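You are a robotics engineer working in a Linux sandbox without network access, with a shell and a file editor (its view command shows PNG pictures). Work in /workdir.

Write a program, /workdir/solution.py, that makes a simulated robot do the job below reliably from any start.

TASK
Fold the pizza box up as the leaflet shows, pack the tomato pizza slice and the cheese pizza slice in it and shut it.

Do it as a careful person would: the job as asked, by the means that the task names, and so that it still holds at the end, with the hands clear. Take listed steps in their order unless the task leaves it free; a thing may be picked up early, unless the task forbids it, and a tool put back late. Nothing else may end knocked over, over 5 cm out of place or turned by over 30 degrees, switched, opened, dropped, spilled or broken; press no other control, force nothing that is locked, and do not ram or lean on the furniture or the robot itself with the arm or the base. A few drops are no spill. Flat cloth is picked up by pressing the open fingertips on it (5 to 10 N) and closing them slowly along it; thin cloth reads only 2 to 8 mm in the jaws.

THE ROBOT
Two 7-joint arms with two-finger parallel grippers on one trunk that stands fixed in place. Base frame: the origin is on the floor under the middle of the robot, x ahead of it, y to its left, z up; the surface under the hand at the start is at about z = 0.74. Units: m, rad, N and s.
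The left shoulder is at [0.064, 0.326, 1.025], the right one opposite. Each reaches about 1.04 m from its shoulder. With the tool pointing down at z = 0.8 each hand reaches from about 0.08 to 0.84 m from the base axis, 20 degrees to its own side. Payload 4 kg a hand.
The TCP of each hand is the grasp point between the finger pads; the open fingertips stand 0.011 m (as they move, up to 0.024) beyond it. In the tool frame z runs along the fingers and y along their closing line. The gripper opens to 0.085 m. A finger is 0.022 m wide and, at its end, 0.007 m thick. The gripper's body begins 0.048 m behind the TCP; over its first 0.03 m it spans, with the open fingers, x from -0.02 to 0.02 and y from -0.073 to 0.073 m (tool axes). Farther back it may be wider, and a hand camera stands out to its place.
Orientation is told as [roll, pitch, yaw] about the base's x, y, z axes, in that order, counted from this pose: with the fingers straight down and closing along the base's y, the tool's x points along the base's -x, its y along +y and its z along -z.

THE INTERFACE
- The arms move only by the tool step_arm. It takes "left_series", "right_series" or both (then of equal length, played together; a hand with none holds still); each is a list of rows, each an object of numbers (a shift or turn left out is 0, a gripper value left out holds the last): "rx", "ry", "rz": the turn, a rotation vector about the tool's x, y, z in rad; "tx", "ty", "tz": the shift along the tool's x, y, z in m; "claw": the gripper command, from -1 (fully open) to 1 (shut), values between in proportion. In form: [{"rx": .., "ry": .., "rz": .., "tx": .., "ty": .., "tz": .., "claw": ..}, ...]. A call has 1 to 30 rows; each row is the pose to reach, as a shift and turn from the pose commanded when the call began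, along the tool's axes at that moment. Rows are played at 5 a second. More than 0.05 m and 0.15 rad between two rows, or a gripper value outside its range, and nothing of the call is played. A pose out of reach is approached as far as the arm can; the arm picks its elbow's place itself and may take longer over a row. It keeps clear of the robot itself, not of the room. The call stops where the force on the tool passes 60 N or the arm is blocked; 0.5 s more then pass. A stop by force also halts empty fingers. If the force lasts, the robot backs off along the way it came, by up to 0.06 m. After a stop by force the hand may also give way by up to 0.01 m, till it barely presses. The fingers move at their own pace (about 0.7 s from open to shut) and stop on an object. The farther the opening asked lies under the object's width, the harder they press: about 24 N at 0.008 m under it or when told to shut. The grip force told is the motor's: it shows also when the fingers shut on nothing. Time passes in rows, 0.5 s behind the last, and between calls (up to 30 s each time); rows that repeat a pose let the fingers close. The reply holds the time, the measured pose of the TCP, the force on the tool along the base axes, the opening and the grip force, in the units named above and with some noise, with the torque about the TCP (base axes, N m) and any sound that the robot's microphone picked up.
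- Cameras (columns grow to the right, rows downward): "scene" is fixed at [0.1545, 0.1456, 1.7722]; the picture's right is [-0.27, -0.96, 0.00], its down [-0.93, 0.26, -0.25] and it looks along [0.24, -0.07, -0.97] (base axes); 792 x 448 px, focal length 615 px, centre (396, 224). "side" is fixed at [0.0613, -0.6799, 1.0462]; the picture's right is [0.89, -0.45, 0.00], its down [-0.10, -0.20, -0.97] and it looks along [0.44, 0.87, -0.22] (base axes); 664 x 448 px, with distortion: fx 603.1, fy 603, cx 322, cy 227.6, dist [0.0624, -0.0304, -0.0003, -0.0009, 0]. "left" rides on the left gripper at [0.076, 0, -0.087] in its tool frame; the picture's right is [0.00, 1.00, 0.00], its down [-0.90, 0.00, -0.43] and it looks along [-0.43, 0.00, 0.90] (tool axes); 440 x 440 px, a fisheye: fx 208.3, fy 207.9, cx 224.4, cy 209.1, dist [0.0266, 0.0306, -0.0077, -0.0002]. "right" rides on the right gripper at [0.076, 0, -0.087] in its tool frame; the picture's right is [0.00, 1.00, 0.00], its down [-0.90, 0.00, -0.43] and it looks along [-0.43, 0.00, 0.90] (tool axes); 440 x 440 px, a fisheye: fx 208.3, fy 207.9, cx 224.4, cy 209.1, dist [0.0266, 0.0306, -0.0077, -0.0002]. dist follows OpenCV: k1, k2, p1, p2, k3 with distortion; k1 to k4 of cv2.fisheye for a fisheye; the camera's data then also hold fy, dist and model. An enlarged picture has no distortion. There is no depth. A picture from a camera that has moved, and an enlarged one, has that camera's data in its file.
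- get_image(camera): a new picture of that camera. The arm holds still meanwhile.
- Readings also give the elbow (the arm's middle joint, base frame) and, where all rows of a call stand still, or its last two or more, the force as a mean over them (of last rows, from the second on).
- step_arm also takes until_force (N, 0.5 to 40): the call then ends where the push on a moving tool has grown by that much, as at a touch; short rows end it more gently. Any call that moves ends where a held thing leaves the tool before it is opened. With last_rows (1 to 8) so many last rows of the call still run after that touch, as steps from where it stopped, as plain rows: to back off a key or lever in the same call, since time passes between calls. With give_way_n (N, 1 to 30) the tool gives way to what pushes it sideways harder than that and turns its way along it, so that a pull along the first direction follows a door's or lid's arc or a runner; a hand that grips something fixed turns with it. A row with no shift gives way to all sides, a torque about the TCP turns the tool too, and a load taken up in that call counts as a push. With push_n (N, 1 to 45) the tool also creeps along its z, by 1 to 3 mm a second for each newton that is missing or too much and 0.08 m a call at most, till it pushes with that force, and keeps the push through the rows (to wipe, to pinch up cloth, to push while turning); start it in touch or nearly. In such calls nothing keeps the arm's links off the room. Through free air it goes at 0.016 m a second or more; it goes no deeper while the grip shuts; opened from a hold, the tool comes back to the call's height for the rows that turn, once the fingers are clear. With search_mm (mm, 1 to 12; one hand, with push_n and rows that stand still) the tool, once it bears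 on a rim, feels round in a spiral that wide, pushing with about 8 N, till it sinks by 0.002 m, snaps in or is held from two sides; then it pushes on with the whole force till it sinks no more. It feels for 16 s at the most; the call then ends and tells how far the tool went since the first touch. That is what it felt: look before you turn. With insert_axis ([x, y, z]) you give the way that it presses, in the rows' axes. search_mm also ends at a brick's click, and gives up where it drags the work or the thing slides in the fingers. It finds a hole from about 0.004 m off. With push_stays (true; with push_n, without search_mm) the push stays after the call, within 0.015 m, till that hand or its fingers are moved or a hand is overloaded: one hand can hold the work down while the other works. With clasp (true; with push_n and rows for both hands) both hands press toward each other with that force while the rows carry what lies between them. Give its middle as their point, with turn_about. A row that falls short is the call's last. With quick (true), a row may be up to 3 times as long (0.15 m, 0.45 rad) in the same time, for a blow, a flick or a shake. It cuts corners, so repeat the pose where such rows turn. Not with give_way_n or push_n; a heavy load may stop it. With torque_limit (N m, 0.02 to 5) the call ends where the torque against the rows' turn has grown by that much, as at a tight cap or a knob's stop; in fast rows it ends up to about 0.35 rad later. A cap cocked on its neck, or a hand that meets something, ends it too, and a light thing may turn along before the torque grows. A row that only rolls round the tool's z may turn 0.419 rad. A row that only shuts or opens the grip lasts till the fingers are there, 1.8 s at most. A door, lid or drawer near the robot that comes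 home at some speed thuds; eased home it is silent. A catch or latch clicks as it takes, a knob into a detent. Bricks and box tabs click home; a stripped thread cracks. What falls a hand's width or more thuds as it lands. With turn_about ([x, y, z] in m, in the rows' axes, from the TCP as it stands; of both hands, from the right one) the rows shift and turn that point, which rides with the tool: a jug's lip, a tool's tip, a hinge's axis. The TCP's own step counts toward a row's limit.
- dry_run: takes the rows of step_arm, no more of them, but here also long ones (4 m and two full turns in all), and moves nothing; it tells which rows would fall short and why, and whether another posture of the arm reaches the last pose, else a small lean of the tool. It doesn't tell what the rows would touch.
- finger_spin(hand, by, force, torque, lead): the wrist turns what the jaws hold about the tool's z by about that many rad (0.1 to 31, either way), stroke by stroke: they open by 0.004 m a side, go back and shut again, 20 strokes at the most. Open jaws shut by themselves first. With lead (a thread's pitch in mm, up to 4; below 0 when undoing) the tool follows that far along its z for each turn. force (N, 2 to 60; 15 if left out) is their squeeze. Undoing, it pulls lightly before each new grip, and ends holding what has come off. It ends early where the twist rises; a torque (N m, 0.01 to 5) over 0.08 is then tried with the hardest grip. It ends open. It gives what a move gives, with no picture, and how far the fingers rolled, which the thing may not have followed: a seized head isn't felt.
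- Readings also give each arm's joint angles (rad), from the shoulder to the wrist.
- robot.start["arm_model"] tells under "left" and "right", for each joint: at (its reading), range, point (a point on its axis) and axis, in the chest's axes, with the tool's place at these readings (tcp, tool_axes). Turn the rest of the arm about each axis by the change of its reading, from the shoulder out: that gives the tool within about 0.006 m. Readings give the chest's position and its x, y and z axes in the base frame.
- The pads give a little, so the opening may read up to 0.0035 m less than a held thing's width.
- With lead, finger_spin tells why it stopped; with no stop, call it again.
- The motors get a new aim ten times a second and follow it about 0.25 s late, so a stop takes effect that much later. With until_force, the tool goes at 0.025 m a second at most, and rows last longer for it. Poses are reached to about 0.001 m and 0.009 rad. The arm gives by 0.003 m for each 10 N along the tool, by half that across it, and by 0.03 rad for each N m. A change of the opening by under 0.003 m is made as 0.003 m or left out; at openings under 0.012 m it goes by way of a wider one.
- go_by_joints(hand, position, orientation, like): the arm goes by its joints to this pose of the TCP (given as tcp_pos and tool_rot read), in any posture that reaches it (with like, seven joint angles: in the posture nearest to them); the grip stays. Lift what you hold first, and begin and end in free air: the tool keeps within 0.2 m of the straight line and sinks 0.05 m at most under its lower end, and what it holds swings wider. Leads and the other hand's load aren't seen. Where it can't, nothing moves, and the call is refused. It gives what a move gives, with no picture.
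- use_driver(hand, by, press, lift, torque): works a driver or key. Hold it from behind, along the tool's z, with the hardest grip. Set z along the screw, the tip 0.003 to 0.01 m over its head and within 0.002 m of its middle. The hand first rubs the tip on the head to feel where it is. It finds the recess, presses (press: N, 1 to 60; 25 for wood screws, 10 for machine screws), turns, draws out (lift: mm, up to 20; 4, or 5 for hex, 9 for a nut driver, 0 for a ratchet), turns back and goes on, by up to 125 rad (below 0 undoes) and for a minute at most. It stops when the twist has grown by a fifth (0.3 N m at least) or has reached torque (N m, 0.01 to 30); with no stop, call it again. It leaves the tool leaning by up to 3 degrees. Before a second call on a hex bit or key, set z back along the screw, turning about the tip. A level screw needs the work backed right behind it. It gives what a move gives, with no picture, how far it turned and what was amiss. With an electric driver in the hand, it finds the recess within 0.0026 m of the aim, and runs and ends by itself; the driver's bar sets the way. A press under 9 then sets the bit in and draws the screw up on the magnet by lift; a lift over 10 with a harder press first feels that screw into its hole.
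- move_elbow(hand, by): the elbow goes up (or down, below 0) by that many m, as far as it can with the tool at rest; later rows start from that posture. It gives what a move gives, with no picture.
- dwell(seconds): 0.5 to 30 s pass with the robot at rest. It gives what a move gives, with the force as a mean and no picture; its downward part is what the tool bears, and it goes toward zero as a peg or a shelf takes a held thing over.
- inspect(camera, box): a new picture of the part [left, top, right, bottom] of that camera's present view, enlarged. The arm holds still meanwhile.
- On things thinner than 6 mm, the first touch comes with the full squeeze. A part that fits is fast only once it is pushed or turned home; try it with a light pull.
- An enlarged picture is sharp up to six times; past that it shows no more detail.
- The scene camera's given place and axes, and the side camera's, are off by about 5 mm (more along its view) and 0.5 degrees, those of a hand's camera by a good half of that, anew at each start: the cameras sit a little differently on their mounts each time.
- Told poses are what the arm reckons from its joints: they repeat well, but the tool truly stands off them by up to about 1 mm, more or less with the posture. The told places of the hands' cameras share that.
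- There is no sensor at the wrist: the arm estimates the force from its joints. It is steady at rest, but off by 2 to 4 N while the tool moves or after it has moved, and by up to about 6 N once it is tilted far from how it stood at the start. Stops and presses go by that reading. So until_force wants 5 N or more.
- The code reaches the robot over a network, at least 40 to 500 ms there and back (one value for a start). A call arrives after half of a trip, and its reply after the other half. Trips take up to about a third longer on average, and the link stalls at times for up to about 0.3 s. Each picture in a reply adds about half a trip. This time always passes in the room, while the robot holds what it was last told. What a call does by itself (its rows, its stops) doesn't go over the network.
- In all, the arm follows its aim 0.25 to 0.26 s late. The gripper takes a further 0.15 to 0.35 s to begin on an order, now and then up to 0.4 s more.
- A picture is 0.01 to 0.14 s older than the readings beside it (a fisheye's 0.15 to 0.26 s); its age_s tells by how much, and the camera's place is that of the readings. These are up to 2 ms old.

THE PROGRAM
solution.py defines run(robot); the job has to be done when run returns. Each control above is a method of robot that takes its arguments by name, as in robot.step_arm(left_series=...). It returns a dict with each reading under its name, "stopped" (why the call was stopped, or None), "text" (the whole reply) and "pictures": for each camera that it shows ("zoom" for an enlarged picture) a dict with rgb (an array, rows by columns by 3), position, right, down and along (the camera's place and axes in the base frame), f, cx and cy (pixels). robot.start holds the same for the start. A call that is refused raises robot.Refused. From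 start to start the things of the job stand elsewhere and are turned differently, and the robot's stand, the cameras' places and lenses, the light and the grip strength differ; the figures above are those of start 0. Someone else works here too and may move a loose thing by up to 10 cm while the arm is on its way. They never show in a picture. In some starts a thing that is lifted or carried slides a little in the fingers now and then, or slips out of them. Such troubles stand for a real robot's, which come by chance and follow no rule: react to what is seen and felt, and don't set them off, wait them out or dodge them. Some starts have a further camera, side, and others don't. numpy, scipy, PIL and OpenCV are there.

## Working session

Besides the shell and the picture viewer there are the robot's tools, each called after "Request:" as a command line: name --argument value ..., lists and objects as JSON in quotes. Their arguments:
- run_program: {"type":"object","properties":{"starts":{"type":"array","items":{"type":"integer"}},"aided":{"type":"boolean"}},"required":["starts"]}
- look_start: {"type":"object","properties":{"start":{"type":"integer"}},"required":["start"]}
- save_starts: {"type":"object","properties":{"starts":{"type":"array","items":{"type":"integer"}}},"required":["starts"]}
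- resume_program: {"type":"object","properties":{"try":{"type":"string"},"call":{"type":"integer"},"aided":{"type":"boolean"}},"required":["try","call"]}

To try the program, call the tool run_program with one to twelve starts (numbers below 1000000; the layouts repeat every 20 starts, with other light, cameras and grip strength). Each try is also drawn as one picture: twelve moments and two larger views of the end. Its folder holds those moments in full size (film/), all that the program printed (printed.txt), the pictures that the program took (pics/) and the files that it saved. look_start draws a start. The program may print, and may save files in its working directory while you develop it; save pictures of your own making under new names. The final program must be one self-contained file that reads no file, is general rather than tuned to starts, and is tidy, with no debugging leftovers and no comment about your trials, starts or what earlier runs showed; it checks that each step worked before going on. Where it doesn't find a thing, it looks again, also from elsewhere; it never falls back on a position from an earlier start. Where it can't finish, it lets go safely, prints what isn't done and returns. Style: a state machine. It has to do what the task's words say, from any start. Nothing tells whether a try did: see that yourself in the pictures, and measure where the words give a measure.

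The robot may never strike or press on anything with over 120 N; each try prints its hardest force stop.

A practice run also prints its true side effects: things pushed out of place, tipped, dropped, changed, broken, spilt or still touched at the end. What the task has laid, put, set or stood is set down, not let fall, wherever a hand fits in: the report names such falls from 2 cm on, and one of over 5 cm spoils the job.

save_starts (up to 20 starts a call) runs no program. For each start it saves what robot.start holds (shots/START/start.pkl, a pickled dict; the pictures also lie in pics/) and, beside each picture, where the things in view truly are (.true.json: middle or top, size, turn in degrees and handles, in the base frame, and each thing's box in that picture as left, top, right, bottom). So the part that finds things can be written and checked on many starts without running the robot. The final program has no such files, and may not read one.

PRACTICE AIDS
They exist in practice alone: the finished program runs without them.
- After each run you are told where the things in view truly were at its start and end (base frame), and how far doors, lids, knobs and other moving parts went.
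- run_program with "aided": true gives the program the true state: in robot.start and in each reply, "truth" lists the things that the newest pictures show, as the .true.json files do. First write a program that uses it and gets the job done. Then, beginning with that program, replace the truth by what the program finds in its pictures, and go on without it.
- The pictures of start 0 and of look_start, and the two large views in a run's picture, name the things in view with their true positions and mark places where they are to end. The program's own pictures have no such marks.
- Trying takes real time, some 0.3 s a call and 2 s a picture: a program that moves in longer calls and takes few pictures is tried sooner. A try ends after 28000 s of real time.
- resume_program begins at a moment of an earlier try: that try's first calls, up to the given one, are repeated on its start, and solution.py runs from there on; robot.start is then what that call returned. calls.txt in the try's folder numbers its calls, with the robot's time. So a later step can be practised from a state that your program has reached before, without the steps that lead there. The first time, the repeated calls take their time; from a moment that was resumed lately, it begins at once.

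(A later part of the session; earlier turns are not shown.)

Request:
run_program --starts '[27,28,29,32,33,34]' --aided true

```text
start 27: the program ran to its end; ended at 931 s after 415 calls; force stops 0; side effects: none; picture: runs/062_start27/film.png
truly, at the start (base frame, m): pizza box middle [0.386, 0.113, 0.741], turned 19.0 degrees; tomato pizza slice middle [0.545, -0.185, 0.757], turned -156.0 degrees; pizza box inside top [0.385, 0.115, 0.743], turned 19.0 degrees; cheese pizza slice middle [0.465, -0.221, 0.757], turned -156.0 degrees; leaflet middle [0.718, 0.197, 0.873], turned -76.0 degrees; clear pane middle [0.423, -0.35, 0.794], turned 0.0 degrees; pizza box right side middle [0.485, 0.148, 0.741], turned to 0.0 degrees (shut 90.0, open 0.0); pizza box right back ear middle [0.449, 0.252, 0.741], turned to 0.0 degrees (shut 90.0, open 0.0); pizza box right front ear middle [0.522, 0.041, 0.741], turned to -0.0 degrees (shut 90.0, open 0.0); pizza box back wall middle [0.349, 0.218, 0.741], turned to -0.0 degrees (shut 90.0, open 0.0); pizza board middle [0.505, -0.203, 0.744], turned 114.0 degrees; yellow sign middle [0.423, -0.41, 0.765], turned 0.0 degrees; pane holder middle [0.423, -0.38, 0.752], turned 0.0 degrees; pizza box front wall middle [0.422, 0.008, 0.741], turned to -0.0 degrees (shut 90.0, open 0.0); pizza box right lid wing middle [0.404, 0.352, 0.741], turned to 0.0 degrees (shut 90.0, open 0.0); pizza box wall top middle [0.431, -0.018, 0.741], turned to 0.0 degrees (shut 90.0, open 0.0)
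truly, at the end (base frame, m): pizza box middle [0.395, 0.102, 0.741], turned 1.0 degrees; tomato pizza slice middle [0.431, 0.104, 0.752], turned -179.0 degrees; pizza box inside top [0.395, 0.104, 0.743], turned 1.0 degrees; cheese pizza slice middle [0.361, 0.103, 0.752], turned -179.0 degrees; clear pane middle [0.423, -0.35, 0.794], turned 0.0 degrees; yellow sign middle [0.423, -0.41, 0.765], turned 0.0 degrees; chopstick case middle [0.333, 0.575, 0.749], turned -90.0 degrees; pane holder middle [0.423, -0.38, 0.752], turned 0.0 degrees; post cap middle [0.293, -0.495, 0.748], turned -90.0 degrees; lunch box lid middle [0.473, 0.602, 0.757], turned -90.0 degrees; post cap middle [0.293, -0.57, 0.748], turned -90.0 degrees; guard base middle [0.438, -0.595, 0.756], turned -90.0 degrees; pizza board middle [0.505, -0.203, 0.744], turned 114.0 degrees
truly, parts that move: pizza box right side turns from 90 (shut) to 0 (open) degrees: 0 at the start, 0 to 150.7 on the way, 89.2 at the end; pizza box right back ear turns from 90 (shut) to 0 (open) degrees: 0 at the start, -44.3 to 146.7 on the way, 89.8 at the end; pizza box right front ear turns from 90 (shut) to 0 (open) degrees: -0 at the start, -44.4 to 144.9 on the way, 89.6 at the end; pizza box back wall turns from 90 (shut) to 0 (open) degrees: -0 at the start, -1.5 to 90.5 on the way, 90.3 at the end; pizza box front wall turns from 90 (shut) to 0 (open) degrees: -0 at the start, -0.1 to 90.7 on the way, 89.4 at the end; pizza box right lid wing turns from 90 (shut) to 0 (open) degrees: 0 at the start, 0 to 162.2 on the way, 97 at the end; pizza box wall top turns from 90 (shut) to 0 (open) degrees: 0 at the start, 0 to 88.3 on the way, 82.5 at the end; pizza box lid flap turns from 90 (shut) to 0 (open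) degrees: 0 at the start, 0 to 114.4 on the way, 90.2 at the end
 [-0.1  0.7 -0.2] | true fw=89 top=82 in=96 bw=28 lid=-1 flap=66 fS=90 fFE=90 fBE=86 fW=97 nS=89 nFE=90 nBE=87 nW=100 | off top=8 in=-6 clicks 2
[766s] FLAP 0.74 at [395.  107.9   1.7] err [-0.   1.9 -0.3] | true base=1 fw=89 top=82 in=96 bw=28 lid=-1 flap=66 fS=90 fFE=90 fBE=86 fW=97 nS=90 nFE=90 nBE=87 nW=100 | off top=8 in=-6 flap=28 nW=-4 clicks 2
   loose [(array([ 543.5, -184.5]), 25, 0.87), (array([ 465.5, -220.5]), 25, 0.87)] [('t', [0.545, -0.185, 0.757], -156.0, 0), ('c', [0.465, -0.221, 0.757], -156.0, 0)]
   loose [(array([ 545.5, -182.5]), 25, 0.91), (array([ 464.5, -218.5]), 25, 0.87)] [('t', [0.545, -0.185, 0.757], -156.0, 0), ('c', [0.465, -0.221, 0.757], -156.0, 0)]
   loose [(array([ 544.5, -182. ]), 25, 0.92), (array([ 465., -221.]), 25, 0.73)] [('t', [0.545, -0.185, 0.757], -156.0, 0), ('c', [0.465, -0.221, 0.757], -156.0, 0)]
   grasp 46.699999999999996 2.6
   glance 0.85 [-0.1 -1.3 -0.1] true-est [ 0.1 -0.7  0.2]
[809s] PACK 0.76 at [395.  106.7   1.8] err [-0.   0.7 -0.2] | true fw=89 top=82 in=96 bw=28 lid=-1 flap=66 fS=90 fFE=90 fBE=86 fW=97 nS=90 nFE=90 nBE=87 nW=100 | off top=8 in=-6 clicks 2
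   (tipped 0.58)
   packed [(array([36.1,  3.4]), 1, 0.46)] [('t', array([35. ,  0.2, 12. ]), -178.0, 0), ('c', array([  59.7, -329.8,   17. ]), -156.0, 0)]
   loose [(array([ 465.5, -220.5]), 25, 0.87)] [('t', [0.43, 0.108, 0.752], -178.0, 0), ('c', [0.465, -0.221, 0.757], -156.0, 0)]
   loose [(array([ 464.5, -218.5]), 25, 0.93)] [('t', [0.43, 0.108, 0.752], -178.0, 0), ('c', [0.465, -0.221, 0.757], -156.0, 0)]
   loose [(array([ 465. , -219.5]), 25, 0.92)] [('t', [0.43, 0.108, 0.752], -178.0, 0), ('c', [0.465, -0.221, 0.757], -156.0, 0)]
   grasp 46.699999999999996 1.9
   glance 0.83 [-0.2 -1.3 -0.1] true-est [ 0.  -0.7  0.2]
[852s] PACK 0.75 at [394.9 107.3   1.7] err [-0.1  1.3 -0.3] | true fw=89 top=82 in=96 bw=28 lid=-1 flap=66 fS=89 fFE=90 fBE=86 fW=97 nS=90 nFE=90 nBE=87 nW=100 | off top=8 in=-6 clicks 2
   (tipped 0.59)
   packed [(array([-34.4,   4. ]), 1, 0.76), (array([34.6,  3.5]), 1, 0.56)] [('t', array([35.1, -0.3, 12. ]), -178.0, 0), ('c', array([-34.9,   0.8,  12. ]), -178.0, 0)]
   glance 0.60 [ 0.3  1.1 -0.2] true-est [ 0.1 -1.3  0.3]
   press right depth 5.0 F [-0.5 -3.7 19. ] give [-0.9  0.8  8.9]
[913s] SHUT 0.99 at [395.3 102.2   1.3] err [0.3 0.2 0.3] | true fw=89 top=82 in=97 bw=90 lid=90 flap=90 fS=89 fFE=90 fBE=90 fW=97 nS=91 nFE=90 nBE=90 nW=90 | off top=8 in=-7 fW=-7 clicks 2
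The box is folded, packed and shut.

start 28: the program ran to its end; ended at 804 s after 383 calls; force stops 1, the hardest at 60 N; side effects: none; picture: runs/062_start28/film.png
truly, at the start (base frame, m): pizza box middle [0.469, 0.232, 0.741], turned 5.0 degrees; tomato pizza slice middle [0.363, -0.082, 0.757], turned -21.0 degrees; pizza box inside top [0.468, 0.233, 0.743], turned 5.0 degrees; cheese pizza slice middle [0.445, -0.113, 0.757], turned -21.0 degrees; clear pane middle [0.473, -0.25, 0.794], turned 0.0 degrees; pizza box back wall middle [0.459, 0.342, 0.741], turned to -0.0 degrees (shut 90.0, open 0.0); pizza box lid middle [0.449, 0.447, 0.741], turned to -0.0 degrees (shut 90.0, open 0.0); pizza box right back ear middle [0.564, 0.351, 0.741], turned to 0.0 degrees (shut 90.0, open 0.0); pizza box right lid wing middle [0.544, 0.459, 0.741], turned to 0.0 degrees (shut 90.0, open 0.0); pizza box left lid wing middle [0.354, 0.442, 0.741], turned to 0.0 degrees (shut 90.0, open 0.0); pizza box left back ear middle [0.354, 0.332, 0.741], turned to 0.0 degrees (shut 90.0, open 0.0); pizza board middle [0.404, -0.098, 0.744], turned -111.0 degrees; pane holder middle [0.473, -0.28, 0.752], turned 0.0 degrees; pizza box lid flap middle [0.44, 0.548, 0.741], turned to 0.0 degrees (shut 90.0, open 0.0); yellow sign middle [0.473, -0.31, 0.765], turned 0.0 degrees; pizza box right side middle [0.574, 0.241, 0.741], turned to 0.0 degrees (shut 90.0, open 0.0)
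truly, at the end (base frame, m): pizza box middle [0.461, 0.129, 0.741], turned 6.0 degrees; tomato pizza slice middle [0.495, 0.134, 0.752], turned 5.0 degrees; pizza box inside top [0.461, 0.13, 0.743], turned 6.0 degrees; cheese pizza slice middle [0.425, 0.126, 0.752], turned 6.0 degrees; post cap middle [0.343, -0.395, 0.748], turned -90.0 degrees; clear pane middle [0.473, -0.25, 0.794], turned 0.0 degrees; post cap middle [0.343, -0.47, 0.748], turned -90.0 degrees; yellow sign middle [0.473, -0.31, 0.765], turned 0.0 degrees; chopstick case middle [0.383, 0.675, 0.749], turned -90.0 degrees; guard base middle [0.488, -0.495, 0.756], turned -90.0 degrees; pane holder middle [0.473, -0.28, 0.752], turned 0.0 degrees; grooved post middle [0.448, -0.7, 0.834], turned -90.0 degrees; lunch box lid middle [0.523, 0.702, 0.757], turned -90.0 degrees; grooved post middle [0.538, -0.7, 0.834], turned -90.0 degrees; tasting dish middle [0.338, -0.665, 0.753], turned -90.0 degrees; pizza board middle [0.404, -0.098, 0.744], turned -111.0 degrees
truly, parts that move: pizza box back wall turns from 90 (shut) to 0 (open) degrees: -0 at the start, -1.4 to 90.5 on the way, 90 at the end; pizza box lid turns from 90 (shut) to 0 (open) degrees: -0 at the start, -1.3 to 90.6 on the way, 90.6 at the end; pizza box right back ear turns from 90 (shut) to 0 (open) degrees: 0 at the start, -34.1 to 146.3 on the way, 89.6 at the end; pizza box right lid wing turns from 90 (shut) to 0 (open) degrees: 0 at the start, 0 to 161.5 on the way, 96.6 at the end; pizza box left lid wing turns from 90 (shut) to 0 (open) degrees: 0 at the start, 0 to 164.7 on the way, 98.6 at the end; pizza box left back ear turns from 90 (shut) to 0 (open) degrees: 0 at the start, -46.4 to 146.8 on the way, 89.6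 at the end; pizza box lid flap turns from 90 (shut) to 0 (open) degrees: 0 at the start, 0 to 113 on the way, 89.6 at the end; pizza box right side turns from 90 (shut) to 0 (open) degrees: 0 at the start, 0 to 148.2 on the way, 89.4 at the end
4 in=95 flap=20
[653s] FLAP 0.77 at [459.7 133.4   5.9] err [-0.3  1.4 -0.1] | true fw=89 top=84 in=95 bw=28 lid=-1 flap=63 fS=90 fFE=90 fBE=86 fW=97 nS=90 nFE=90 nBE=86 nW=99 | off top=6 in=-5 clicks 2
[653s] FLAP 0.76 at [459.8 132.8   5.9] err [-0.2  0.8 -0.1] | true base=1 fw=89 top=84 in=95 bw=28 lid=-1 flap=63 fS=90 fFE=90 fBE=86 fW=97 nS=90 nFE=90 nBE=86 nW=99 | off top=6 in=-5 flap=47 clicks 2
   loose [(array([363.5, -82.5]), -20, 0.93), (array([ 444.5, -112.5]), -20, 0.92)] [('t', [0.363, -0.082, 0.757], -21.0, 0), ('c', [0.445, -0.113, 0.757], -21.0, 0)]
   loose [(array([362.5, -80.5]), -20, 0.94), (array([ 445., -112.]), -20, 0.89)] [('t', [0.363, -0.082, 0.757], -21.0, 0), ('c', [0.445, -0.113, 0.757], -21.0, 0)]
   loose [(array([363., -80.]), -20, 0.94), (array([ 445.5, -113. ]), -20, 0.74)] [('t', [0.363, -0.082, 0.757], -21.0, 0), ('c', [0.445, -0.113, 0.757], -21.0, 0)]
   grasp 47.6 1.0
   glance 0.83 [ 0.1 -1.5 -0.1] true-est [ 0.3 -1.4  0.1]
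[693s] PACK 0.78 at [459.6 133.    5.9] err [-0.4  1.  -0.1] | true fw=89 top=84 in=95 bw=28 lid=-1 flap=63 fS=90 fFE=90 fBE=86 fW=97 nS=90 nFE=90 nBE=86 nW=99 | off top=6 in=-5 clicks 2
   (tipped 0.57)
   packed [(array([33.6,  4.1]), 7, 0.47)] [('t', array([34.7,  0.4, 12. ]), 6.0, 0), ('c', array([ -39.6, -243.3,   17. ]), -21.0, 0)]
   loose [(array([ 444.5, -112.5]), -20, 0.92)] [('t', [0.494, 0.137, 0.752], 6.0, 0), ('c', [0.445, -0.113, 0.757], -21.0, 0)]
   loose [(array([ 445., -112.]), -20, 0.95)] [('t', [0.494, 0.137, 0.752], 6.0, 0), ('c', [0.445, -0.113, 0.757], -21.0, 0)]
   loose [(array([ 445.5, -111.5]), -20, 0.94)] [('t', [0.494, 0.137, 0.752], 6.0, 0), ('c', [0.445, -0.113, 0.757], -21.0, 0)]
   grasp 47.9 1.1
   glance 0.83 [ 0.3 -1.2  0. ] true-est [ 0.4 -1.   0.1]
[733s] PACK 0.77 at [459.3 133.2   5.8] err [-0.7  1.2 -0.2] | true fw=89 top=84 in=95 bw=28 lid=-1 flap=63 fS=90 fFE=90 fBE=86 fW=97 nS=90 nFE=90 nBE=86 nW=99 | off top=6 in=-5 clicks 2
   (tipped 0.58)
   packed [(array([-35.7,   5.1]), 7, 0.7), (array([33.7,  5.6]), 4, 0.52)] [('t', array([34.9,  0.3, 12. ]), 6.0, 0), ('c', array([-35.5,   0.4,  12. ]), 6.0, 0)]
   glance 0.65 [-0.2  1.4 -0.1] true-est [ 0.7 -1.2  0.2]
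   press right depth 5.0 F [-2.1 -3.1 15.6] give [0.8 0.6 9.1]
[788s] SHUT 0.99 at [460.7 128.6   5.6] err [-0.3 -0.4 -0.4] | true fw=89 top=84 in=95 bw=90 lid=91 flap=90 fS=91 fFE=90 fBE=90 fW=97 nS=91 nFE=90 nBE=90 nW=99 | off top=6 in=-5 fW=-7 nW=-9 clicks 2
The box is folded, packed and shut.

start 29: the program ran to its end; ended at 891 s after 438 calls; force stops 0; side effects: none; picture: runs/062_start29/film.png
truly, at the start (base frame, m): pizza box middle [0.411, 0.184, 0.741], turned -1.0 degrees; tomato pizza slice middle [0.434, -0.14, 0.757], turned -23.0 degrees; pizza box inside top [0.411, 0.185, 0.743], turned -1.0 degrees; cheese pizza slice middle [0.515, -0.174, 0.757], turned -23.0 degrees; clear pane middle [0.423, -0.3, 0.794], turned 0.0 degrees; pizza box right back ear middle [0.519, 0.291, 0.741], turned to 0.0 degrees (shut 90.0, open 0.0); pizza box back wall middle [0.414, 0.294, 0.741], turned to -0.0 degrees (shut 90.0, open 0.0); pizza box right side middle [0.517, 0.181, 0.741], turned to 0.0 degrees (shut 90.0, open 0.0); pizza board middle [0.475, -0.157, 0.744], turned -113.0 degrees; pizza box right lid wing middle [0.512, 0.401, 0.741], turned to 0.0 degrees (shut 90.0, open 0.0); pizza box lid middle [0.416, 0.4, 0.741], turned to -0.0 degrees (shut 90.0, open 0.0); pizza box left back ear middle [0.308, 0.297, 0.741], turned to 0.0 degrees (shut 90.0, open 0.0); pizza box right front ear middle [0.513, 0.069, 0.741], turned to -0.0 degrees (shut 90.0, open 0.0); pizza box left side middle [0.305, 0.186, 0.741], turned to 0.0 degrees (shut 90.0, open 0.0); pizza box front wall middle [0.408, 0.073, 0.741], turned to -0.0 degrees (shut 90.0, open 0.0); pizza box inner wall middle [0.407, 0.019, 0.741], turned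 to 0.0 degrees (shut 90.0, open 0.0)
truly, at the end (base frame, m): pizza box middle [0.43, 0.108, 0.741], turned 0.0 degrees; tomato pizza slice middle [0.464, 0.11, 0.752], turned 0.0 degrees; pizza box inside top [0.43, 0.109, 0.743], turned 0.0 degrees; cheese pizza slice middle [0.394, 0.11, 0.752], turned 0.0 degrees; clear pane middle [0.423, -0.3, 0.794], turned 0.0 degrees; yellow sign middle [0.423, -0.36, 0.765], turned 0.0 degrees; chopstick case middle [0.333, 0.625, 0.749], turned -90.0 degrees; pane holder middle [0.423, -0.33, 0.752], turned 0.0 degrees; post cap middle [0.293, -0.445, 0.748], turned -90.0 degrees; guard base middle [0.438, -0.545, 0.756], turned -90.0 degrees; post cap middle [0.293, -0.52, 0.748], turned -90.0 degrees; lunch box lid middle [0.473, 0.652, 0.757], turned -90.0 degrees; pizza board middle [0.475, -0.157, 0.744], turned -113.0 degrees; grooved post middle [0.398, -0.75, 0.834], turned -90.0 degrees; grooved post middle [0.488, -0.75, 0.834], turned -90.0 degrees
truly, parts that move: pizza box right back ear turns from 90 (shut) to 0 (open) degrees: 0 at the start, -32.9 to 149.5 on the way, 89.8 at the end; pizza box back wall turns from 90 (shut) to 0 (open) degrees: -0 at the start, -1.7 to 90.5 on the way, 90.3 at the end; pizza box right side turns from 90 (shut) to 0 (open) degrees: 0 at the start, 0 to 147.9 on the way, 89.2 at the end; pizza box right lid wing turns from 90 (shut) to 0 (open) degrees: 0 at the start, 0 to 166.3 on the way, 99.5 at the end; pizza box lid turns from 90 (shut) to 0 (open) degrees: -0 at the start, -1.2 to 90.6 on the way, 90.6 at the end; pizza box left back ear turns from 90 (shut) to 0 (open) degrees: 0 at the start, -52.4 to 149.2 on the way, 89.8 at the end; pizza box right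 front ear turns from 90 (shut) to 0 (open) degrees: -0 at the start, -32.9 to 148.8 on the way, 89.6 at the end; pizza box left side turns from 90 (shut) to 0 (open) degrees: 0 at the start, 0 to 152.8 on the way, 90.1 at the end
-139.5]), -23, 0.86), (array([ 516.5, -172.5]), -23, 0.82)] [('t', [0.434, -0.14, 0.757], -23.0, 0), ('c', [0.515, -0.174, 0.757], -23.0, 0)]
   loose [(array([ 433., -139.]), -23, 0.95), (array([ 514., -172.]), -23, 0.86)] [('t', [0.434, -0.14, 0.757], -23.0, 0), ('c', [0.515, -0.174, 0.757], -23.0, 0)]
   loose [(array([ 433.5, -137. ]), -23, 0.92), (array([ 516., -173.]), -23, 0.67)] [('t', [0.434, -0.14, 0.757], -23.0, 0), ('c', [0.515, -0.174, 0.757], -23.0, 0)]
   grasp 46.800000000000004 2.4
   glance 0.69 [-0.5  2.9 -0. ] true-est [ 1.1 -2.1 -0.4]
[780s] PACK 0.80 at [428.7 114.4   0.5] err [-1.3  2.4  0.5] | true fw=90 top=72 in=106 bw=28 lid=-1 flap=66 fS=89 fFE=90 fBE=88 fW=100 nS=91 nFE=90 nBE=88 nW=100 | off top=18 in=-16 flap=36 clicks 2
[780s] PACK 0.80 at [428.8 114.    0.5] err [-1.2  2.   0.5] | true fw=90 top=72 in=106 bw=28 lid=-1 flap=66 fS=89 fFE=90 fBE=88 fW=100 nS=91 nFE=90 nBE=88 nW=100 | off top=18 in=-16 flap=36 clicks 2
   packed [(array([33. ,  4.2]), 1, 0.46)] [('t', array([35.3, -1.7, 12. ]), 0.0, 0), ('c', array([  84. , -289.1,   17. ]), -23.0, 0)]
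   loose [(array([ 516.5, -172.5]), -23, 0.81)] [('t', [0.464, 0.113, 0.752], 0.0, 0), ('c', [0.515, -0.174, 0.757], -23.0, 0)]
   loose [(array([ 514. , -173.5]), -23, 0.93)] [('t', [0.464, 0.113, 0.752], 0.0, 0), ('c', [0.515, -0.174, 0.757], -23.0, 0)]
   loose [(array([ 514.5, -171.5]), -23, 0.92)] [('t', [0.464, 0.113, 0.752], 0.0, 0), ('c', [0.515, -0.174, 0.757], -23.0, 0)]
   grasp 46.5 2.4
   glance 0.71 [0.6 2.2 0.1] true-est [ 1.3 -2.4 -0.5]
[820s] PACK 0.80 at [429.  113.4   0.4] err [-1.   1.4  0.4] | true fw=90 top=72 in=106 bw=28 lid=-1 flap=66 fS=89 fFE=90 fBE=88 fW=100 nS=91 nFE=90 nBE=88 nW=100 | off top=18 in=-16 flap=35 clicks 2
[820s] PACK 0.78 at [429.  112.1   0.4] err [-1.   0.1  0.4] | true base=1 fw=90 top=72 in=106 bw=28 lid=-1 flap=66 fS=89 fFE=90 fBE=88 fW=100 nS=91 nFE=90 nBE=88 nW=100 | off top=18 in=-16 flap=36 clicks 2
   packed [(array([-36. ,   4.8]), 1, 0.78), (array([33. ,  4.2]), 1, 0.55)] [('t', array([35. , -0.7, 12. ]), 0.0, 0), ('c', array([-35. ,   0.9,  12. ]), 0.0, 0)]
   glance 0.63 [-0.4  0.3 -0.8] true-est [ 1.  -1.4 -0.4]
   press right depth 5.0 F [-2.8 -6.4 21.8] give [ 0.8  1.1 10. ]
[876s] SHUT 1.00 at [428.9 108.4   0.4] err [-1.1  0.4  0.4] | true fw=90 top=72 in=106 bw=90 lid=91 flap=90 fS=90 fFE=90 fBE=90 fW=100 nS=92 nFE=90 nBE=90 nW=100 | off top=18 in=-16 lid=-5 fW=-10 nW=-10 clicks 2
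The box is folded, packed and shut.

start 32: the program ran to its end; ended at 1015 s after 455 calls; force stops 0; side effects: none; picture: runs/062_start32/film.png
truly, at the start (base frame, m): pizza box middle [0.457, 0.142, 0.741], turned 26.0 degrees; tomato pizza slice middle [0.428, -0.153, 0.757], turned -13.0 degrees; pizza box inside top [0.456, 0.144, 0.743], turned 26.0 degrees; cheese pizza slice middle [0.514, -0.172, 0.757], turned -13.0 degrees; clear pane middle [0.523, -0.3, 0.794], turned 0.0 degrees; yellow sign middle [0.523, -0.36, 0.765], turned 0.0 degrees; pane holder middle [0.523, -0.33, 0.752], turned 0.0 degrees; pizza board middle [0.471, -0.163, 0.744], turned -103.0 degrees; pizza box right side middle [0.551, 0.189, 0.741], turned to 0.0 degrees (shut 90.0, open 0.0); pizza box right back ear middle [0.502, 0.288, 0.741], turned to 0.0 degrees (shut 90.0, open 0.0); pizza box back wall middle [0.408, 0.242, 0.741], turned to -0.0 degrees (shut 90.0, open 0.0); post cap middle [0.393, -0.445, 0.748], turned -90.0 degrees; guard base middle [0.538, -0.545, 0.756], turned -90.0 degrees; pizza box right front ear middle [0.601, 0.089, 0.741], turned to -0.0 degrees (shut 90.0, open 0.0); pizza box right lid wing middle [0.445, 0.382, 0.741], turned to 0.0 degrees (shut 90.0, open 0.0); pizza box front wall middle [0.506, 0.043, 0.741], turned to -0.0 degrees (shut 90.0, open 0.0)
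truly, at the end (base frame, m): pizza box middle [0.423, 0.083, 0.741], turned -10.0 degrees; tomato pizza slice middle [0.459, 0.079, 0.752], turned -11.0 degrees; pizza box inside top [0.424, 0.085, 0.743], turned -10.0 degrees; cheese pizza slice middle [0.39, 0.09, 0.752], turned -11.0 degrees; post cap middle [0.393, -0.445, 0.748], turned -90.0 degrees; clear pane middle [0.523, -0.3, 0.794], turned 0.0 degrees; chopstick case middle [0.433, 0.625, 0.749], turned -90.0 degrees; yellow sign middle [0.523, -0.36, 0.765], turned 0.0 degrees; post cap middle [0.393, -0.52, 0.748], turned -90.0 degrees; pane holder middle [0.523, -0.33, 0.752], turned 0.0 degrees; guard base middle [0.538, -0.545, 0.756], turned -90.0 degrees; lunch box lid middle [0.573, 0.652, 0.757], turned -90.0 degrees; pizza board middle [0.471, -0.163, 0.744], turned -103.0 degrees; grooved post middle [0.498, -0.75, 0.834], turned -90.0 degrees
truly, parts that move: pizza box right side turns from 90 (shut) to 0 (open) degrees: 0 at the start, 0 to 146.7 on the way, 89.2 at the end; pizza box right back ear turns from 90 (shut) to 0 (open) degrees: 0 at the start, -27.9 to 148.4 on the way, 89.8 at the end; pizza box back wall turns from 90 (shut) to 0 (open) degrees: -0 at the start, -1.6 to 90.5 on the way, 90.3 at the end; pizza box right front ear turns from 90 (shut) to 0 (open) degrees: -0 at the start, -27.9 to 146 on the way, 89.6 at the end; pizza box right lid wing turns from 90 (shut) to 0 (open) degrees: 0 at the start, 0 to 161.8 on the way, 96.8 at the end; pizza box front wall turns from 90 (shut) to 0 (open) degrees: -0 at the start, -0.1 to 90.6 on the way, 89.7 at the end; pizza box lid turns from 90 (shut) to 0 (open) degrees: -0 at the start, -1.2 to 90.7 on the way, 90.7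 at the end; pizza box lid flap turns from 90 (shut) to 0 (open) degrees: 0 at the start, 0 to 113.9 on the way, 89.6 at the end
 err [ 0.5  2.  -0.4] | true fw=90 top=73 in=105 bw=29 lid=-1 flap=65 fS=90 fFE=90 fBE=87 fW=97 nS=91 nFE=90 nBE=86 nW=100 | off top=17 in=-15 flap=10 clicks 2
[852s] FLAP 0.73 at [424.3  86.9 -10.3] err [ 0.3  0.9 -0.3] | true base=1 fw=90 top=73 in=105 bw=29 lid=-1 flap=65 fS=90 fFE=90 fBE=87 fW=97 nS=91 nFE=90 nBE=86 nW=100 | off top=17 in=-15 flap=-63 clicks 2
   loose [(array([ 426.5, -154.5]), -14, 0.91), (array([ 513.5, -172.5]), -14, 0.89)] [('t', [0.428, -0.153, 0.757], -13.0, 0), ('c', [0.514, -0.172, 0.757], -13.0, 0)]
   loose [(array([ 428.5, -152.5]), -14, 0.93), (array([ 514., -172.]), -14, 0.85)] [('t', [0.428, -0.153, 0.757], -13.0, 0), ('c', [0.514, -0.172, 0.757], -13.0, 0)]
   loose [(array([ 427.5, -152. ]), -14, 0.92), (array([ 513. , -171.5]), -14, 0.71)] [('t', [0.428, -0.153, 0.757], -13.0, 0), ('c', [0.514, -0.172, 0.757], -13.0, 0)]
   grasp 46.5 2.3
   glance 0.82 [-0.5 -2.5 -0. ] true-est [-0.5 -2.   0.4]
[895s] PACK 0.79 at [424.7  87.2 -10.3] err [ 0.7  1.2 -0.3] | true fw=90 top=73 in=105 bw=29 lid=-1 flap=64 fS=90 fFE=90 fBE=87 fW=97 nS=90 nFE=90 nBE=86 nW=100 | off top=17 in=-15 clicks 2
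   (tipped 0.58)
   packed [(array([34.2,  4.7]), -11, 0.46)] [('t', array([34.5,  2.1, 12. ]), -10.0, 0), ('c', array([ 134.3, -238.9,   17. ]), -13.0, 0)]
   loose [(array([ 513.5, -172.5]), -14, 0.88)] [('t', [0.459, 0.083, 0.752], -10.0, 0), ('c', [0.514, -0.172, 0.757], -13.0, 0)]
   loose [(array([ 514., -172.]), -14, 0.93)] [('t', [0.459, 0.083, 0.752], -10.0, 0), ('c', [0.514, -0.172, 0.757], -13.0, 0)]
   loose [(array([ 514.5, -170. ]), -14, 0.92)] [('t', [0.459, 0.083, 0.752], -10.0, 0), ('c', [0.514, -0.172, 0.757], -13.0, 0)]
   grasp 46.5 2.3
   glance 0.83 [-0.6 -1.8 -0.1] true-est [-0.7 -1.2  0.3]
[938s] PACK 0.77 at [424.5  87.2 -10.4] err [ 0.5  1.2 -0.4] | true fw=90 top=73 in=105 bw=29 lid=-1 flap=64 fS=89 fFE=90 fBE=87 fW=97 nS=90 nFE=90 nBE=86 nW=100 | off top=17 in=-15 clicks 2
   (tipped 0.58)
   packed [(array([-34.4,   4.4]), -11, 0.71), (array([34.2,  4.7]), -11, 0.55)] [('t', array([34.7,  2.1, 12. ]), -10.0, 0), ('c', array([-35. ,  -0.5,  12. ]), -11.0, 0)]
   glance 0.70 [-1.1  0.9 -0.2] true-est [-0.5 -1.2  0.4]
   press right depth 5.0 F [-0.6 -5.6 19.5] give [0.4 0.5 8.9]
[998s] SHUT 1.00 at [424.   82.6 -10.6] err [ 1.  -0.4 -0.6] | true fw=90 top=73 in=105 bw=90 lid=91 flap=90 fS=90 fFE=90 fBE=90 fW=97 nS=92 nFE=90 nBE=90 nW=99 | off top=17 in=-15 fW=-7 nW=-9 clicks 2
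The box is folded, packed and shut.

start 33: the program ran to its end; ended at 869 s after 414 calls; force stops 0; side effects: none; picture: runs/062_start33/film.png
truly, at the start (base frame, m): pizza box middle [0.428, 0.22, 0.741], turned 27.0 degrees; tomato pizza slice middle [0.566, -0.025, 0.757], turned -152.0 degrees; pizza box inside top [0.428, 0.221, 0.743], turned 27.0 degrees; cheese pizza slice middle [0.489, -0.066, 0.757], turned -152.0 degrees; pizza box right side middle [0.523, 0.267, 0.741], turned to 0.0 degrees (shut 90.0, open 0.0); pizza box right back ear middle [0.473, 0.366, 0.741], turned to 0.0 degrees (shut 90.0, open 0.0); pizza box back wall middle [0.379, 0.319, 0.741], turned to -0.0 degrees (shut 90.0, open 0.0); pizza box right front ear middle [0.573, 0.167, 0.741], turned to -0.0 degrees (shut 90.0, open 0.0); pizza box front wall middle [0.478, 0.121, 0.741], turned to -0.0 degrees (shut 90.0, open 0.0); pizza box wall top middle [0.491, 0.096, 0.741], turned to 0.0 degrees (shut 90.0, open 0.0); pizza box left side middle [0.334, 0.172, 0.741], turned to 0.0 degrees (shut 90.0, open 0.0); clear pane middle [0.473, -0.2, 0.794], turned 0.0 degrees; pizza box inner wall middle [0.503, 0.072, 0.741], turned to 0.0 degrees (shut 90.0, open 0.0); pizza box left back ear middle [0.285, 0.271, 0.741], turned to 0.0 degrees (shut 90.0, open 0.0); pizza box left front ear middle [0.385, 0.072, 0.741], turned to -0.0 degrees (shut 90.0, open 0.0); pizza box right lid wing middle [0.415, 0.459, 0.741], turned to 0.0 degrees (shut 90.0, open 0.0)
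truly, at the end (base frame, m): pizza box middle [0.41, 0.144, 0.741], turned 2.0 degrees; tomato pizza slice middle [0.446, 0.148, 0.752], turned -178.0 degrees; pizza box inside top [0.41, 0.146, 0.743], turned 2.0 degrees; cheese pizza slice middle [0.376, 0.144, 0.752], turned -177.0 degrees; post cap middle [0.343, -0.42, 0.748], turned -90.0 degrees; post cap middle [0.343, -0.345, 0.748], turned -90.0 degrees; guard base middle [0.488, -0.445, 0.756], turned -90.0 degrees; yellow sign middle [0.473, -0.26, 0.765], turned 0.0 degrees; grooved post middle [0.448, -0.65, 0.834], turned -90.0 degrees; clear pane middle [0.473, -0.2, 0.794], turned 0.0 degrees; chopstick case middle [0.383, 0.725, 0.749], turned -90.0 degrees; pane holder middle [0.473, -0.23, 0.752], turned 0.0 degrees; grooved post middle [0.538, -0.65, 0.834], turned -90.0 degrees; tasting dish middle [0.338, -0.615, 0.753], turned -90.0 degrees; lunch box lid middle [0.523, 0.752, 0.757], turned -90.0 degrees; post holder middle [0.493, -0.65, 0.752], turned -90.0 degrees
truly, parts that move: pizza box right side turns from 90 (shut) to 0 (open) degrees: 0 at the start, 0 to 148.4 on the way, 89.1 at the end; pizza box right back ear turns from 90 (shut) to 0 (open) degrees: 0 at the start, -35 to 149.1 on the way, 89.5 at the end; pizza box back wall turns from 90 (shut) to 0 (open) degrees: -0 at the start, -1.5 to 90.5 on the way, 89.5 at the end; pizza box right front ear turns from 90 (shut) to 0 (open) degrees: -0 at the start, -35.1 to 148.3 on the way, 89.6 at the end; pizza box front wall turns from 90 (shut) to 0 (open) degrees: -0 at the start, -0.1 to 90.6 on the way, 89.4 at the end; pizza box wall top turns from 90 (shut) to 0 (open) degrees: 0 at the start, 0 to 90.7 on the way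, 84.4 at the end; pizza box left side turns from 90 (shut) to 0 (open) degrees: 0 at the start, 0 to 151.4 on the way, 89.1 at the end; pizza box inner wall turns from 90 (shut) to 0 (open) degrees: 0 at the start, 0 to 130.4 on the way, 94.7 at the end
op=6 in=-4 clicks 2
   loose [(array([486.5, -64.5]), 28, 0.9), (array([564.5, -25.5]), 28, 0.86)] [('t', [0.566, -0.025, 0.757], -152.0, 0), ('c', [0.489, -0.066, 0.757], -152.0, 0)]
   loose [(array([566.5, -25. ]), 28, 0.93), (array([488.5, -67. ]), 28, 0.88)] [('t', [0.566, -0.025, 0.757], -152.0, 0), ('c', [0.489, -0.066, 0.757], -152.0, 0)]
   loose [(array([565.5, -24.5]), 28, 0.93), (array([487.5, -68. ]), 28, 0.72)] [('t', [0.566, -0.025, 0.757], -152.0, 0), ('c', [0.489, -0.066, 0.757], -152.0, 0)]
   grasp 45.6 2.5
   glance 0.82 [-0.1 -1.3 -0.1] true-est [ 0.5 -0.7 -0.4]
[759s] PACK 0.82 at [408.6 149.1   2.4] err [-0.4  1.1  0.4] | true fw=89 top=85 in=94 bw=28 lid=-1 flap=64 fS=90 fFE=90 fBE=88 fW=96 nS=90 nFE=90 nBE=86 nW=102 | off top=6 in=-4 clicks 2
[759s] PACK 0.82 at [409.  148.1   2.5] err [-0.   0.1  0.5] | true base=1 fw=89 top=85 in=94 bw=28 lid=-1 flap=64 fS=91 fFE=90 fBE=88 fW=96 nS=90 nFE=90 nBE=86 nW=102 | off fw=4 top=6 in=-4 clicks 2
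   packed [(array([33.3,  6.1]), 1, 0.45)] [('t', array([35.1,  1.3, 12. ]), -178.0, 0), ('c', array([  70.8, -217.4,   17. ]), -152.0, 0)]
   loose [(array([486.5, -64.5]), 28, 0.9)] [('t', [0.444, 0.151, 0.752], -178.0, 0), ('c', [0.489, -0.066, 0.757], -152.0, 0)]
   loose [(array([488.5, -65.5]), 28, 0.93)] [('t', [0.444, 0.151, 0.752], -178.0, 0), ('c', [0.489, -0.066, 0.757], -152.0, 0)]
   loose [(array([487.5, -65. ]), 28, 0.92)] [('t', [0.444, 0.151, 0.752], -178.0, 0), ('c', [0.489, -0.066, 0.757], -152.0, 0)]
   grasp 46.4 2.3
   glance 0.81 [-1.  -0.6 -0.2] true-est [ 0.  -0.1 -0.5]
[797s] PACK 0.84 at [408.8 148.5   2.5] err [-0.2  0.5  0.5] | true fw=89 top=85 in=94 bw=28 lid=-1 flap=64 fS=90 fFE=90 fBE=88 fW=96 nS=89 nFE=90 nBE=86 nW=102 | off top=6 in=-4 clicks 2
[797s] PACK 0.76 at [408.7 147.    2.6] err [-0.3 -1.   0.6] | true base=2 fw=89 top=85 in=94 bw=28 lid=-1 flap=64 fS=91 fFE=90 fBE=88 fW=96 nS=90 nFE=90 nBE=86 nW=102 | off fw=6 top=6 in=-4 flap=4 clicks 2
   packed [(array([-35.8,   4.5]), 4, 0.71), (array([33.2,  4.6]), 1, 0.5)] [('t', array([35.3,  1. , 12. ]), -178.0, 0), ('c', array([-34.8,   0. ,  12. ]), -177.0, 0)]
   glance 0.60 [-0.2  1.4 -0.2] true-est [ 0.2 -0.5 -0.5]
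   press right depth 5.0 F [-3. -2. 17.] give [0.5 2.3 9. ]
[854s] SHUT 0.99 at [409.8 144.3   2.4] err [-0.2  0.3  0.4] | true fw=89 top=84 in=95 bw=90 lid=91 flap=89 fS=91 fFE=90 fBE=90 fW=96 nS=92 nFE=90 nBE=90 nW=102 | off top=6 in=-5 fW=-6 nW=-12 clicks 2
The box is folded, packed and shut.

start 34: the program ran to its end; ended at 976 s after 390 calls; force stops 0; side effects: none; picture: runs/062_start34/film.png
truly, at the start (base frame, m): pizza box middle [0.45, 0.116, 0.741], turned -6.0 degrees; tomato pizza slice middle [0.514, -0.215, 0.757], turned 159.0 degrees; pizza box inside top [0.45, 0.118, 0.743], turned -6.0 degrees; cheese pizza slice middle [0.432, -0.183, 0.757], turned 159.0 degrees; clear pane middle [0.423, -0.35, 0.794], turned 0.0 degrees; pizza board middle [0.473, -0.199, 0.744], turned 69.0 degrees; pizza box back wall middle [0.461, 0.227, 0.741], turned to -0.0 degrees (shut 90.0, open 0.0); pizza box right back ear middle [0.565, 0.216, 0.741], turned to 0.0 degrees (shut 90.0, open 0.0); pizza box lid middle [0.471, 0.332, 0.741], turned to -0.0 degrees (shut 90.0, open 0.0); pizza box right lid wing middle [0.566, 0.325, 0.741], turned to 0.0 degrees (shut 90.0, open 0.0); pizza box left back ear middle [0.356, 0.236, 0.741], turned to 0.0 degrees (shut 90.0, open 0.0); pizza box right side middle [0.555, 0.106, 0.741], turned to 0.0 degrees (shut 90.0, open 0.0); pane holder middle [0.423, -0.38, 0.752], turned 0.0 degrees; yellow sign middle [0.423, -0.41, 0.765], turned 0.0 degrees; pizza box left lid wing middle [0.376, 0.344, 0.741], turned to 0.0 degrees (shut 90.0, open 0.0); pizza box inner wall middle [0.434, -0.048, 0.741], turned to 0.0 degrees (shut 90.0, open 0.0)
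truly, at the end (base frame, m): pizza box middle [0.414, 0.103, 0.741], turned 0.0 degrees; tomato pizza slice middle [0.45, 0.102, 0.752], turned -180.0 degrees; pizza box inside top [0.414, 0.104, 0.743], turned 0.0 degrees; cheese pizza slice middle [0.38, 0.104, 0.752], turned 180.0 degrees; clear pane middle [0.423, -0.35, 0.794], turned 0.0 degrees; yellow sign middle [0.423, -0.41, 0.765], turned 0.0 degrees; pane holder middle [0.423, -0.38, 0.752], turned 0.0 degrees; chopstick case middle [0.333, 0.575, 0.749], turned -90.0 degrees; post cap middle [0.293, -0.495, 0.748], turned -90.0 degrees; lunch box lid middle [0.473, 0.602, 0.757], turned -90.0 degrees; post cap middle [0.293, -0.57, 0.748], turned -90.0 degrees; guard base middle [0.438, -0.595, 0.756], turned -90.0 degrees; pizza board middle [0.473, -0.199, 0.744], turned 69.0 degrees
truly, parts that move: pizza box back wall turns from 90 (shut) to 0 (open) degrees: -0 at the start, -1.5 to 90.5 on the way, 90 at the end; pizza box right back ear turns from 90 (shut) to 0 (open) degrees: 0 at the start, -31.1 to 148.4 on the way, 89.6 at the end; pizza box lid turns from 90 (shut) to 0 (open) degrees: -0 at the start, -1.2 to 91.4 on the way, 91.4 at the end; pizza box right lid wing turns from 90 (shut) to 0 (open) degrees: 0 at the start, 0 to 164.8 on the way, 98.6 at the end; pizza box left back ear turns from 90 (shut) to 0 (open) degrees: 0 at the start, -56.2 to 147.8 on the way, 89.6 at the end; pizza box right side turns from 90 (shut) to 0 (open) degrees: 0 at the start, 0 to 147.5 on the way, 89.3 at the end; pizza box left lid wing turns from 90 (shut) to 0 (open) degrees: 0 at the start, 0 to 163.7 on the way, 98 at the end; pizza box inner wall turns from 90 (shut) to 0 (open) degrees: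 0 at the start, 0 to 135.4 on the way, 97.9 at the end
5]), -20, 0.84), (array([ 513.5, -214.5]), -23, 0.82)] [('t', [0.514, -0.215, 0.757], 159.0, 0), ('c', [0.432, -0.183, 0.757], 159.0, 0)]
   loose [(array([ 514. , -215.5]), -20, 0.93), (array([ 433. , -182.5]), -20, 0.89)] [('t', [0.514, -0.215, 0.757], 159.0, 0), ('c', [0.432, -0.183, 0.757], 159.0, 0)]
   loose [(array([ 514.5, -213.5]), -20, 0.92), (array([ 432. , -183.5]), -20, 0.72)] [('t', [0.514, -0.215, 0.757], 159.0, 0), ('c', [0.432, -0.183, 0.757], 159.0, 0)]
   grasp 46.800000000000004 1.7
   glance 0.84 [ 0.2 -1.   0.1] true-est [-0.1  0.   0.3]
[839s] PACK 0.80 at [414.3 106.2  -0.3] err [ 0.3  0.2 -0.3] | true fw=90 top=81 in=98 bw=29 lid=-1 flap=67 fS=90 fFE=90 fBE=84 fW=99 nS=91 nFE=90 nBE=87 nW=98 | off top=9 in=-8 clicks 2
[839s] PACK 0.79 at [414.4 105.9  -0.2] err [ 0.4 -0.1 -0.2] | true base=1 fw=90 top=81 in=98 bw=29 lid=-1 flap=67 fS=90 fFE=90 fBE=84 fW=99 nS=91 nFE=90 nBE=87 nW=98 | off top=9 in=-8 clicks 2
   packed [(array([34.5,  4.7]), 1, 0.43)] [('t', array([34.7, -0.1, 12. ]), 180.0, 0), ('c', array([  19.2, -289.2,   17. ]), 159.0, 0)]
   loose [(array([ 432.5, -184.5]), -20, 0.85)] [('t', [0.449, 0.106, 0.752], 180.0, 0), ('c', [0.432, -0.183, 0.757], 159.0, 0)]
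   loose [(array([ 431.5, -182.5]), -20, 0.93)] [('t', [0.449, 0.106, 0.752], 180.0, 0), ('c', [0.432, -0.183, 0.757], 159.0, 0)]
   loose [(array([ 432., -182.]), -20, 0.9)] [('t', [0.449, 0.106, 0.752], 180.0, 0), ('c', [0.432, -0.183, 0.757], 159.0, 0)]
   grasp 46.800000000000004 2.8
   glance 0.85 [ 0.1 -1.4  0.1] true-est [-0.3 -0.2  0.3]
[889s] PACK 0.80 at [414.1 106.3  -0.3] err [ 0.1  0.3 -0.3] | true fw=90 top=81 in=98 bw=29 lid=-1 flap=67 fS=90 fFE=90 fBE=84 fW=99 nS=91 nFE=90 nBE=87 nW=98 | off top=9 in=-8 clicks 2
[889s] PACK 0.65 at [414.3 104.4  -0.3] err [ 0.3 -1.6 -0.3] | true base=2 fw=90 top=81 in=98 bw=29 lid=-1 flap=67 fS=91 fFE=90 fBE=84 fW=99 nS=92 nFE=90 nBE=87 nW=98 | off fw=7 top=9 in=-8 bw=-17 flap=26 fW=-8 nW=-9 clicks 2
   packed [(array([-34.5,   4.3]), 1, 0.76), (array([34.5,  4.7]), 1, 0.54)] [('t', array([34.9, -0.1, 12. ]), 180.0, 0), ('c', array([-34.1,   1.6,  12. ]), 180.0, 0)]
   glance 0.58 [-0.7  1.3  0.5] true-est [-0.1 -0.3  0.3]
   press right depth 5.0 F [-1.1 -4.8 17.4] give [0.5 0.7 8.8]
[955s] SHUT 1.00 at [414.7 101.9  -0. ] err [ 0.7 -1.1 -0. ] | true fw=90 top=81 in=98 bw=90 lid=91 flap=89 fS=90 fFE=90 fBE=90 fW=99 nS=92 nFE=90 nBE=90 nW=98 | off top=9 in=-8 fW=-9 nW=-8 clicks 2
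The box is folded, packed and shut.
```

```bash
cd /workdir; for s in 27 28 29 32 33 34; do echo "== $s: $(grep -E '^\[[0-9]+s\] (FRONT|PLACE|BACK|FAR_WING|NEAR_WING|FLAP|SHUT) ' runs/062_start$s/printed.txt | grep 'clicks [1-9]' | sed -E 's/^\[([0-9]+)s\] ([A-Z_]+).* true .*(top=[0-9]+) (in=[0-9]+).*\| off.*/\2 \3/' | uniq | tr '\n' ';')"; grep -E "STOP|Trouble|heard" runs/062_start$s/printed.txt | cut -c1-160; done; grep -n "force on" runs/062_start28/moves.txt | cut -c1-260
```

```text
== 27: FRONT top=88;PLACE top=86;BACK top=83;FAR_WING top=83;NEAR_WING top=83;FLAP top=82;SHUT top=82;
   heard FRONT click, click
== 28: FRONT top=90;PLACE top=88;BACK top=85;FAR_WING top=85;NEAR_WING top=84;FLAP top=84;SHUT top=84;
   STOP FAR_SIDE stopped in row 8 (right hand): the force on the tool passed its limit 
Trouble while folding up the far side wall: stopped in row 8 (right hand): the force on the tool passed its limit at 60 N (the readings are from after the stop)
   heard FRONT click, click
== 29: FRONT top=78;PLACE top=75;BACK top=72;FAR_WING top=72;NEAR_WING top=72;FLAP top=72;SHUT top=72;
   heard FRONT click, click
== 32: FRONT top=83;PLACE top=81;BACK top=74;FAR_WING top=74;NEAR_WING top=74;FLAP top=73;SHUT top=73;
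   heard FRONT click, click
== 33: FRONT top=89;PLACE top=87;BACK top=85;FAR_WING top=85;NEAR_WING top=85;FLAP top=85;SHUT top=84;
   heard FRONT click, click
== 34: FRONT top=87;PLACE top=85;BACK top=82;FAR_WING top=82;NEAR_WING top=82;FLAP top=81;SHUT top=81;
   heard FRONT click, click
17:65.8 FAR_SIDE lift_edge:845 l L [100.7 -48.7 2.9] w51 g[0. 0. 0.] F[0. -0. 1.] R [-40. -48.2 2.8] w0 g[0. 0. 0.] F[0. -0. 2.] stopped in row 8 (right hand): the force on the tool passed  
```

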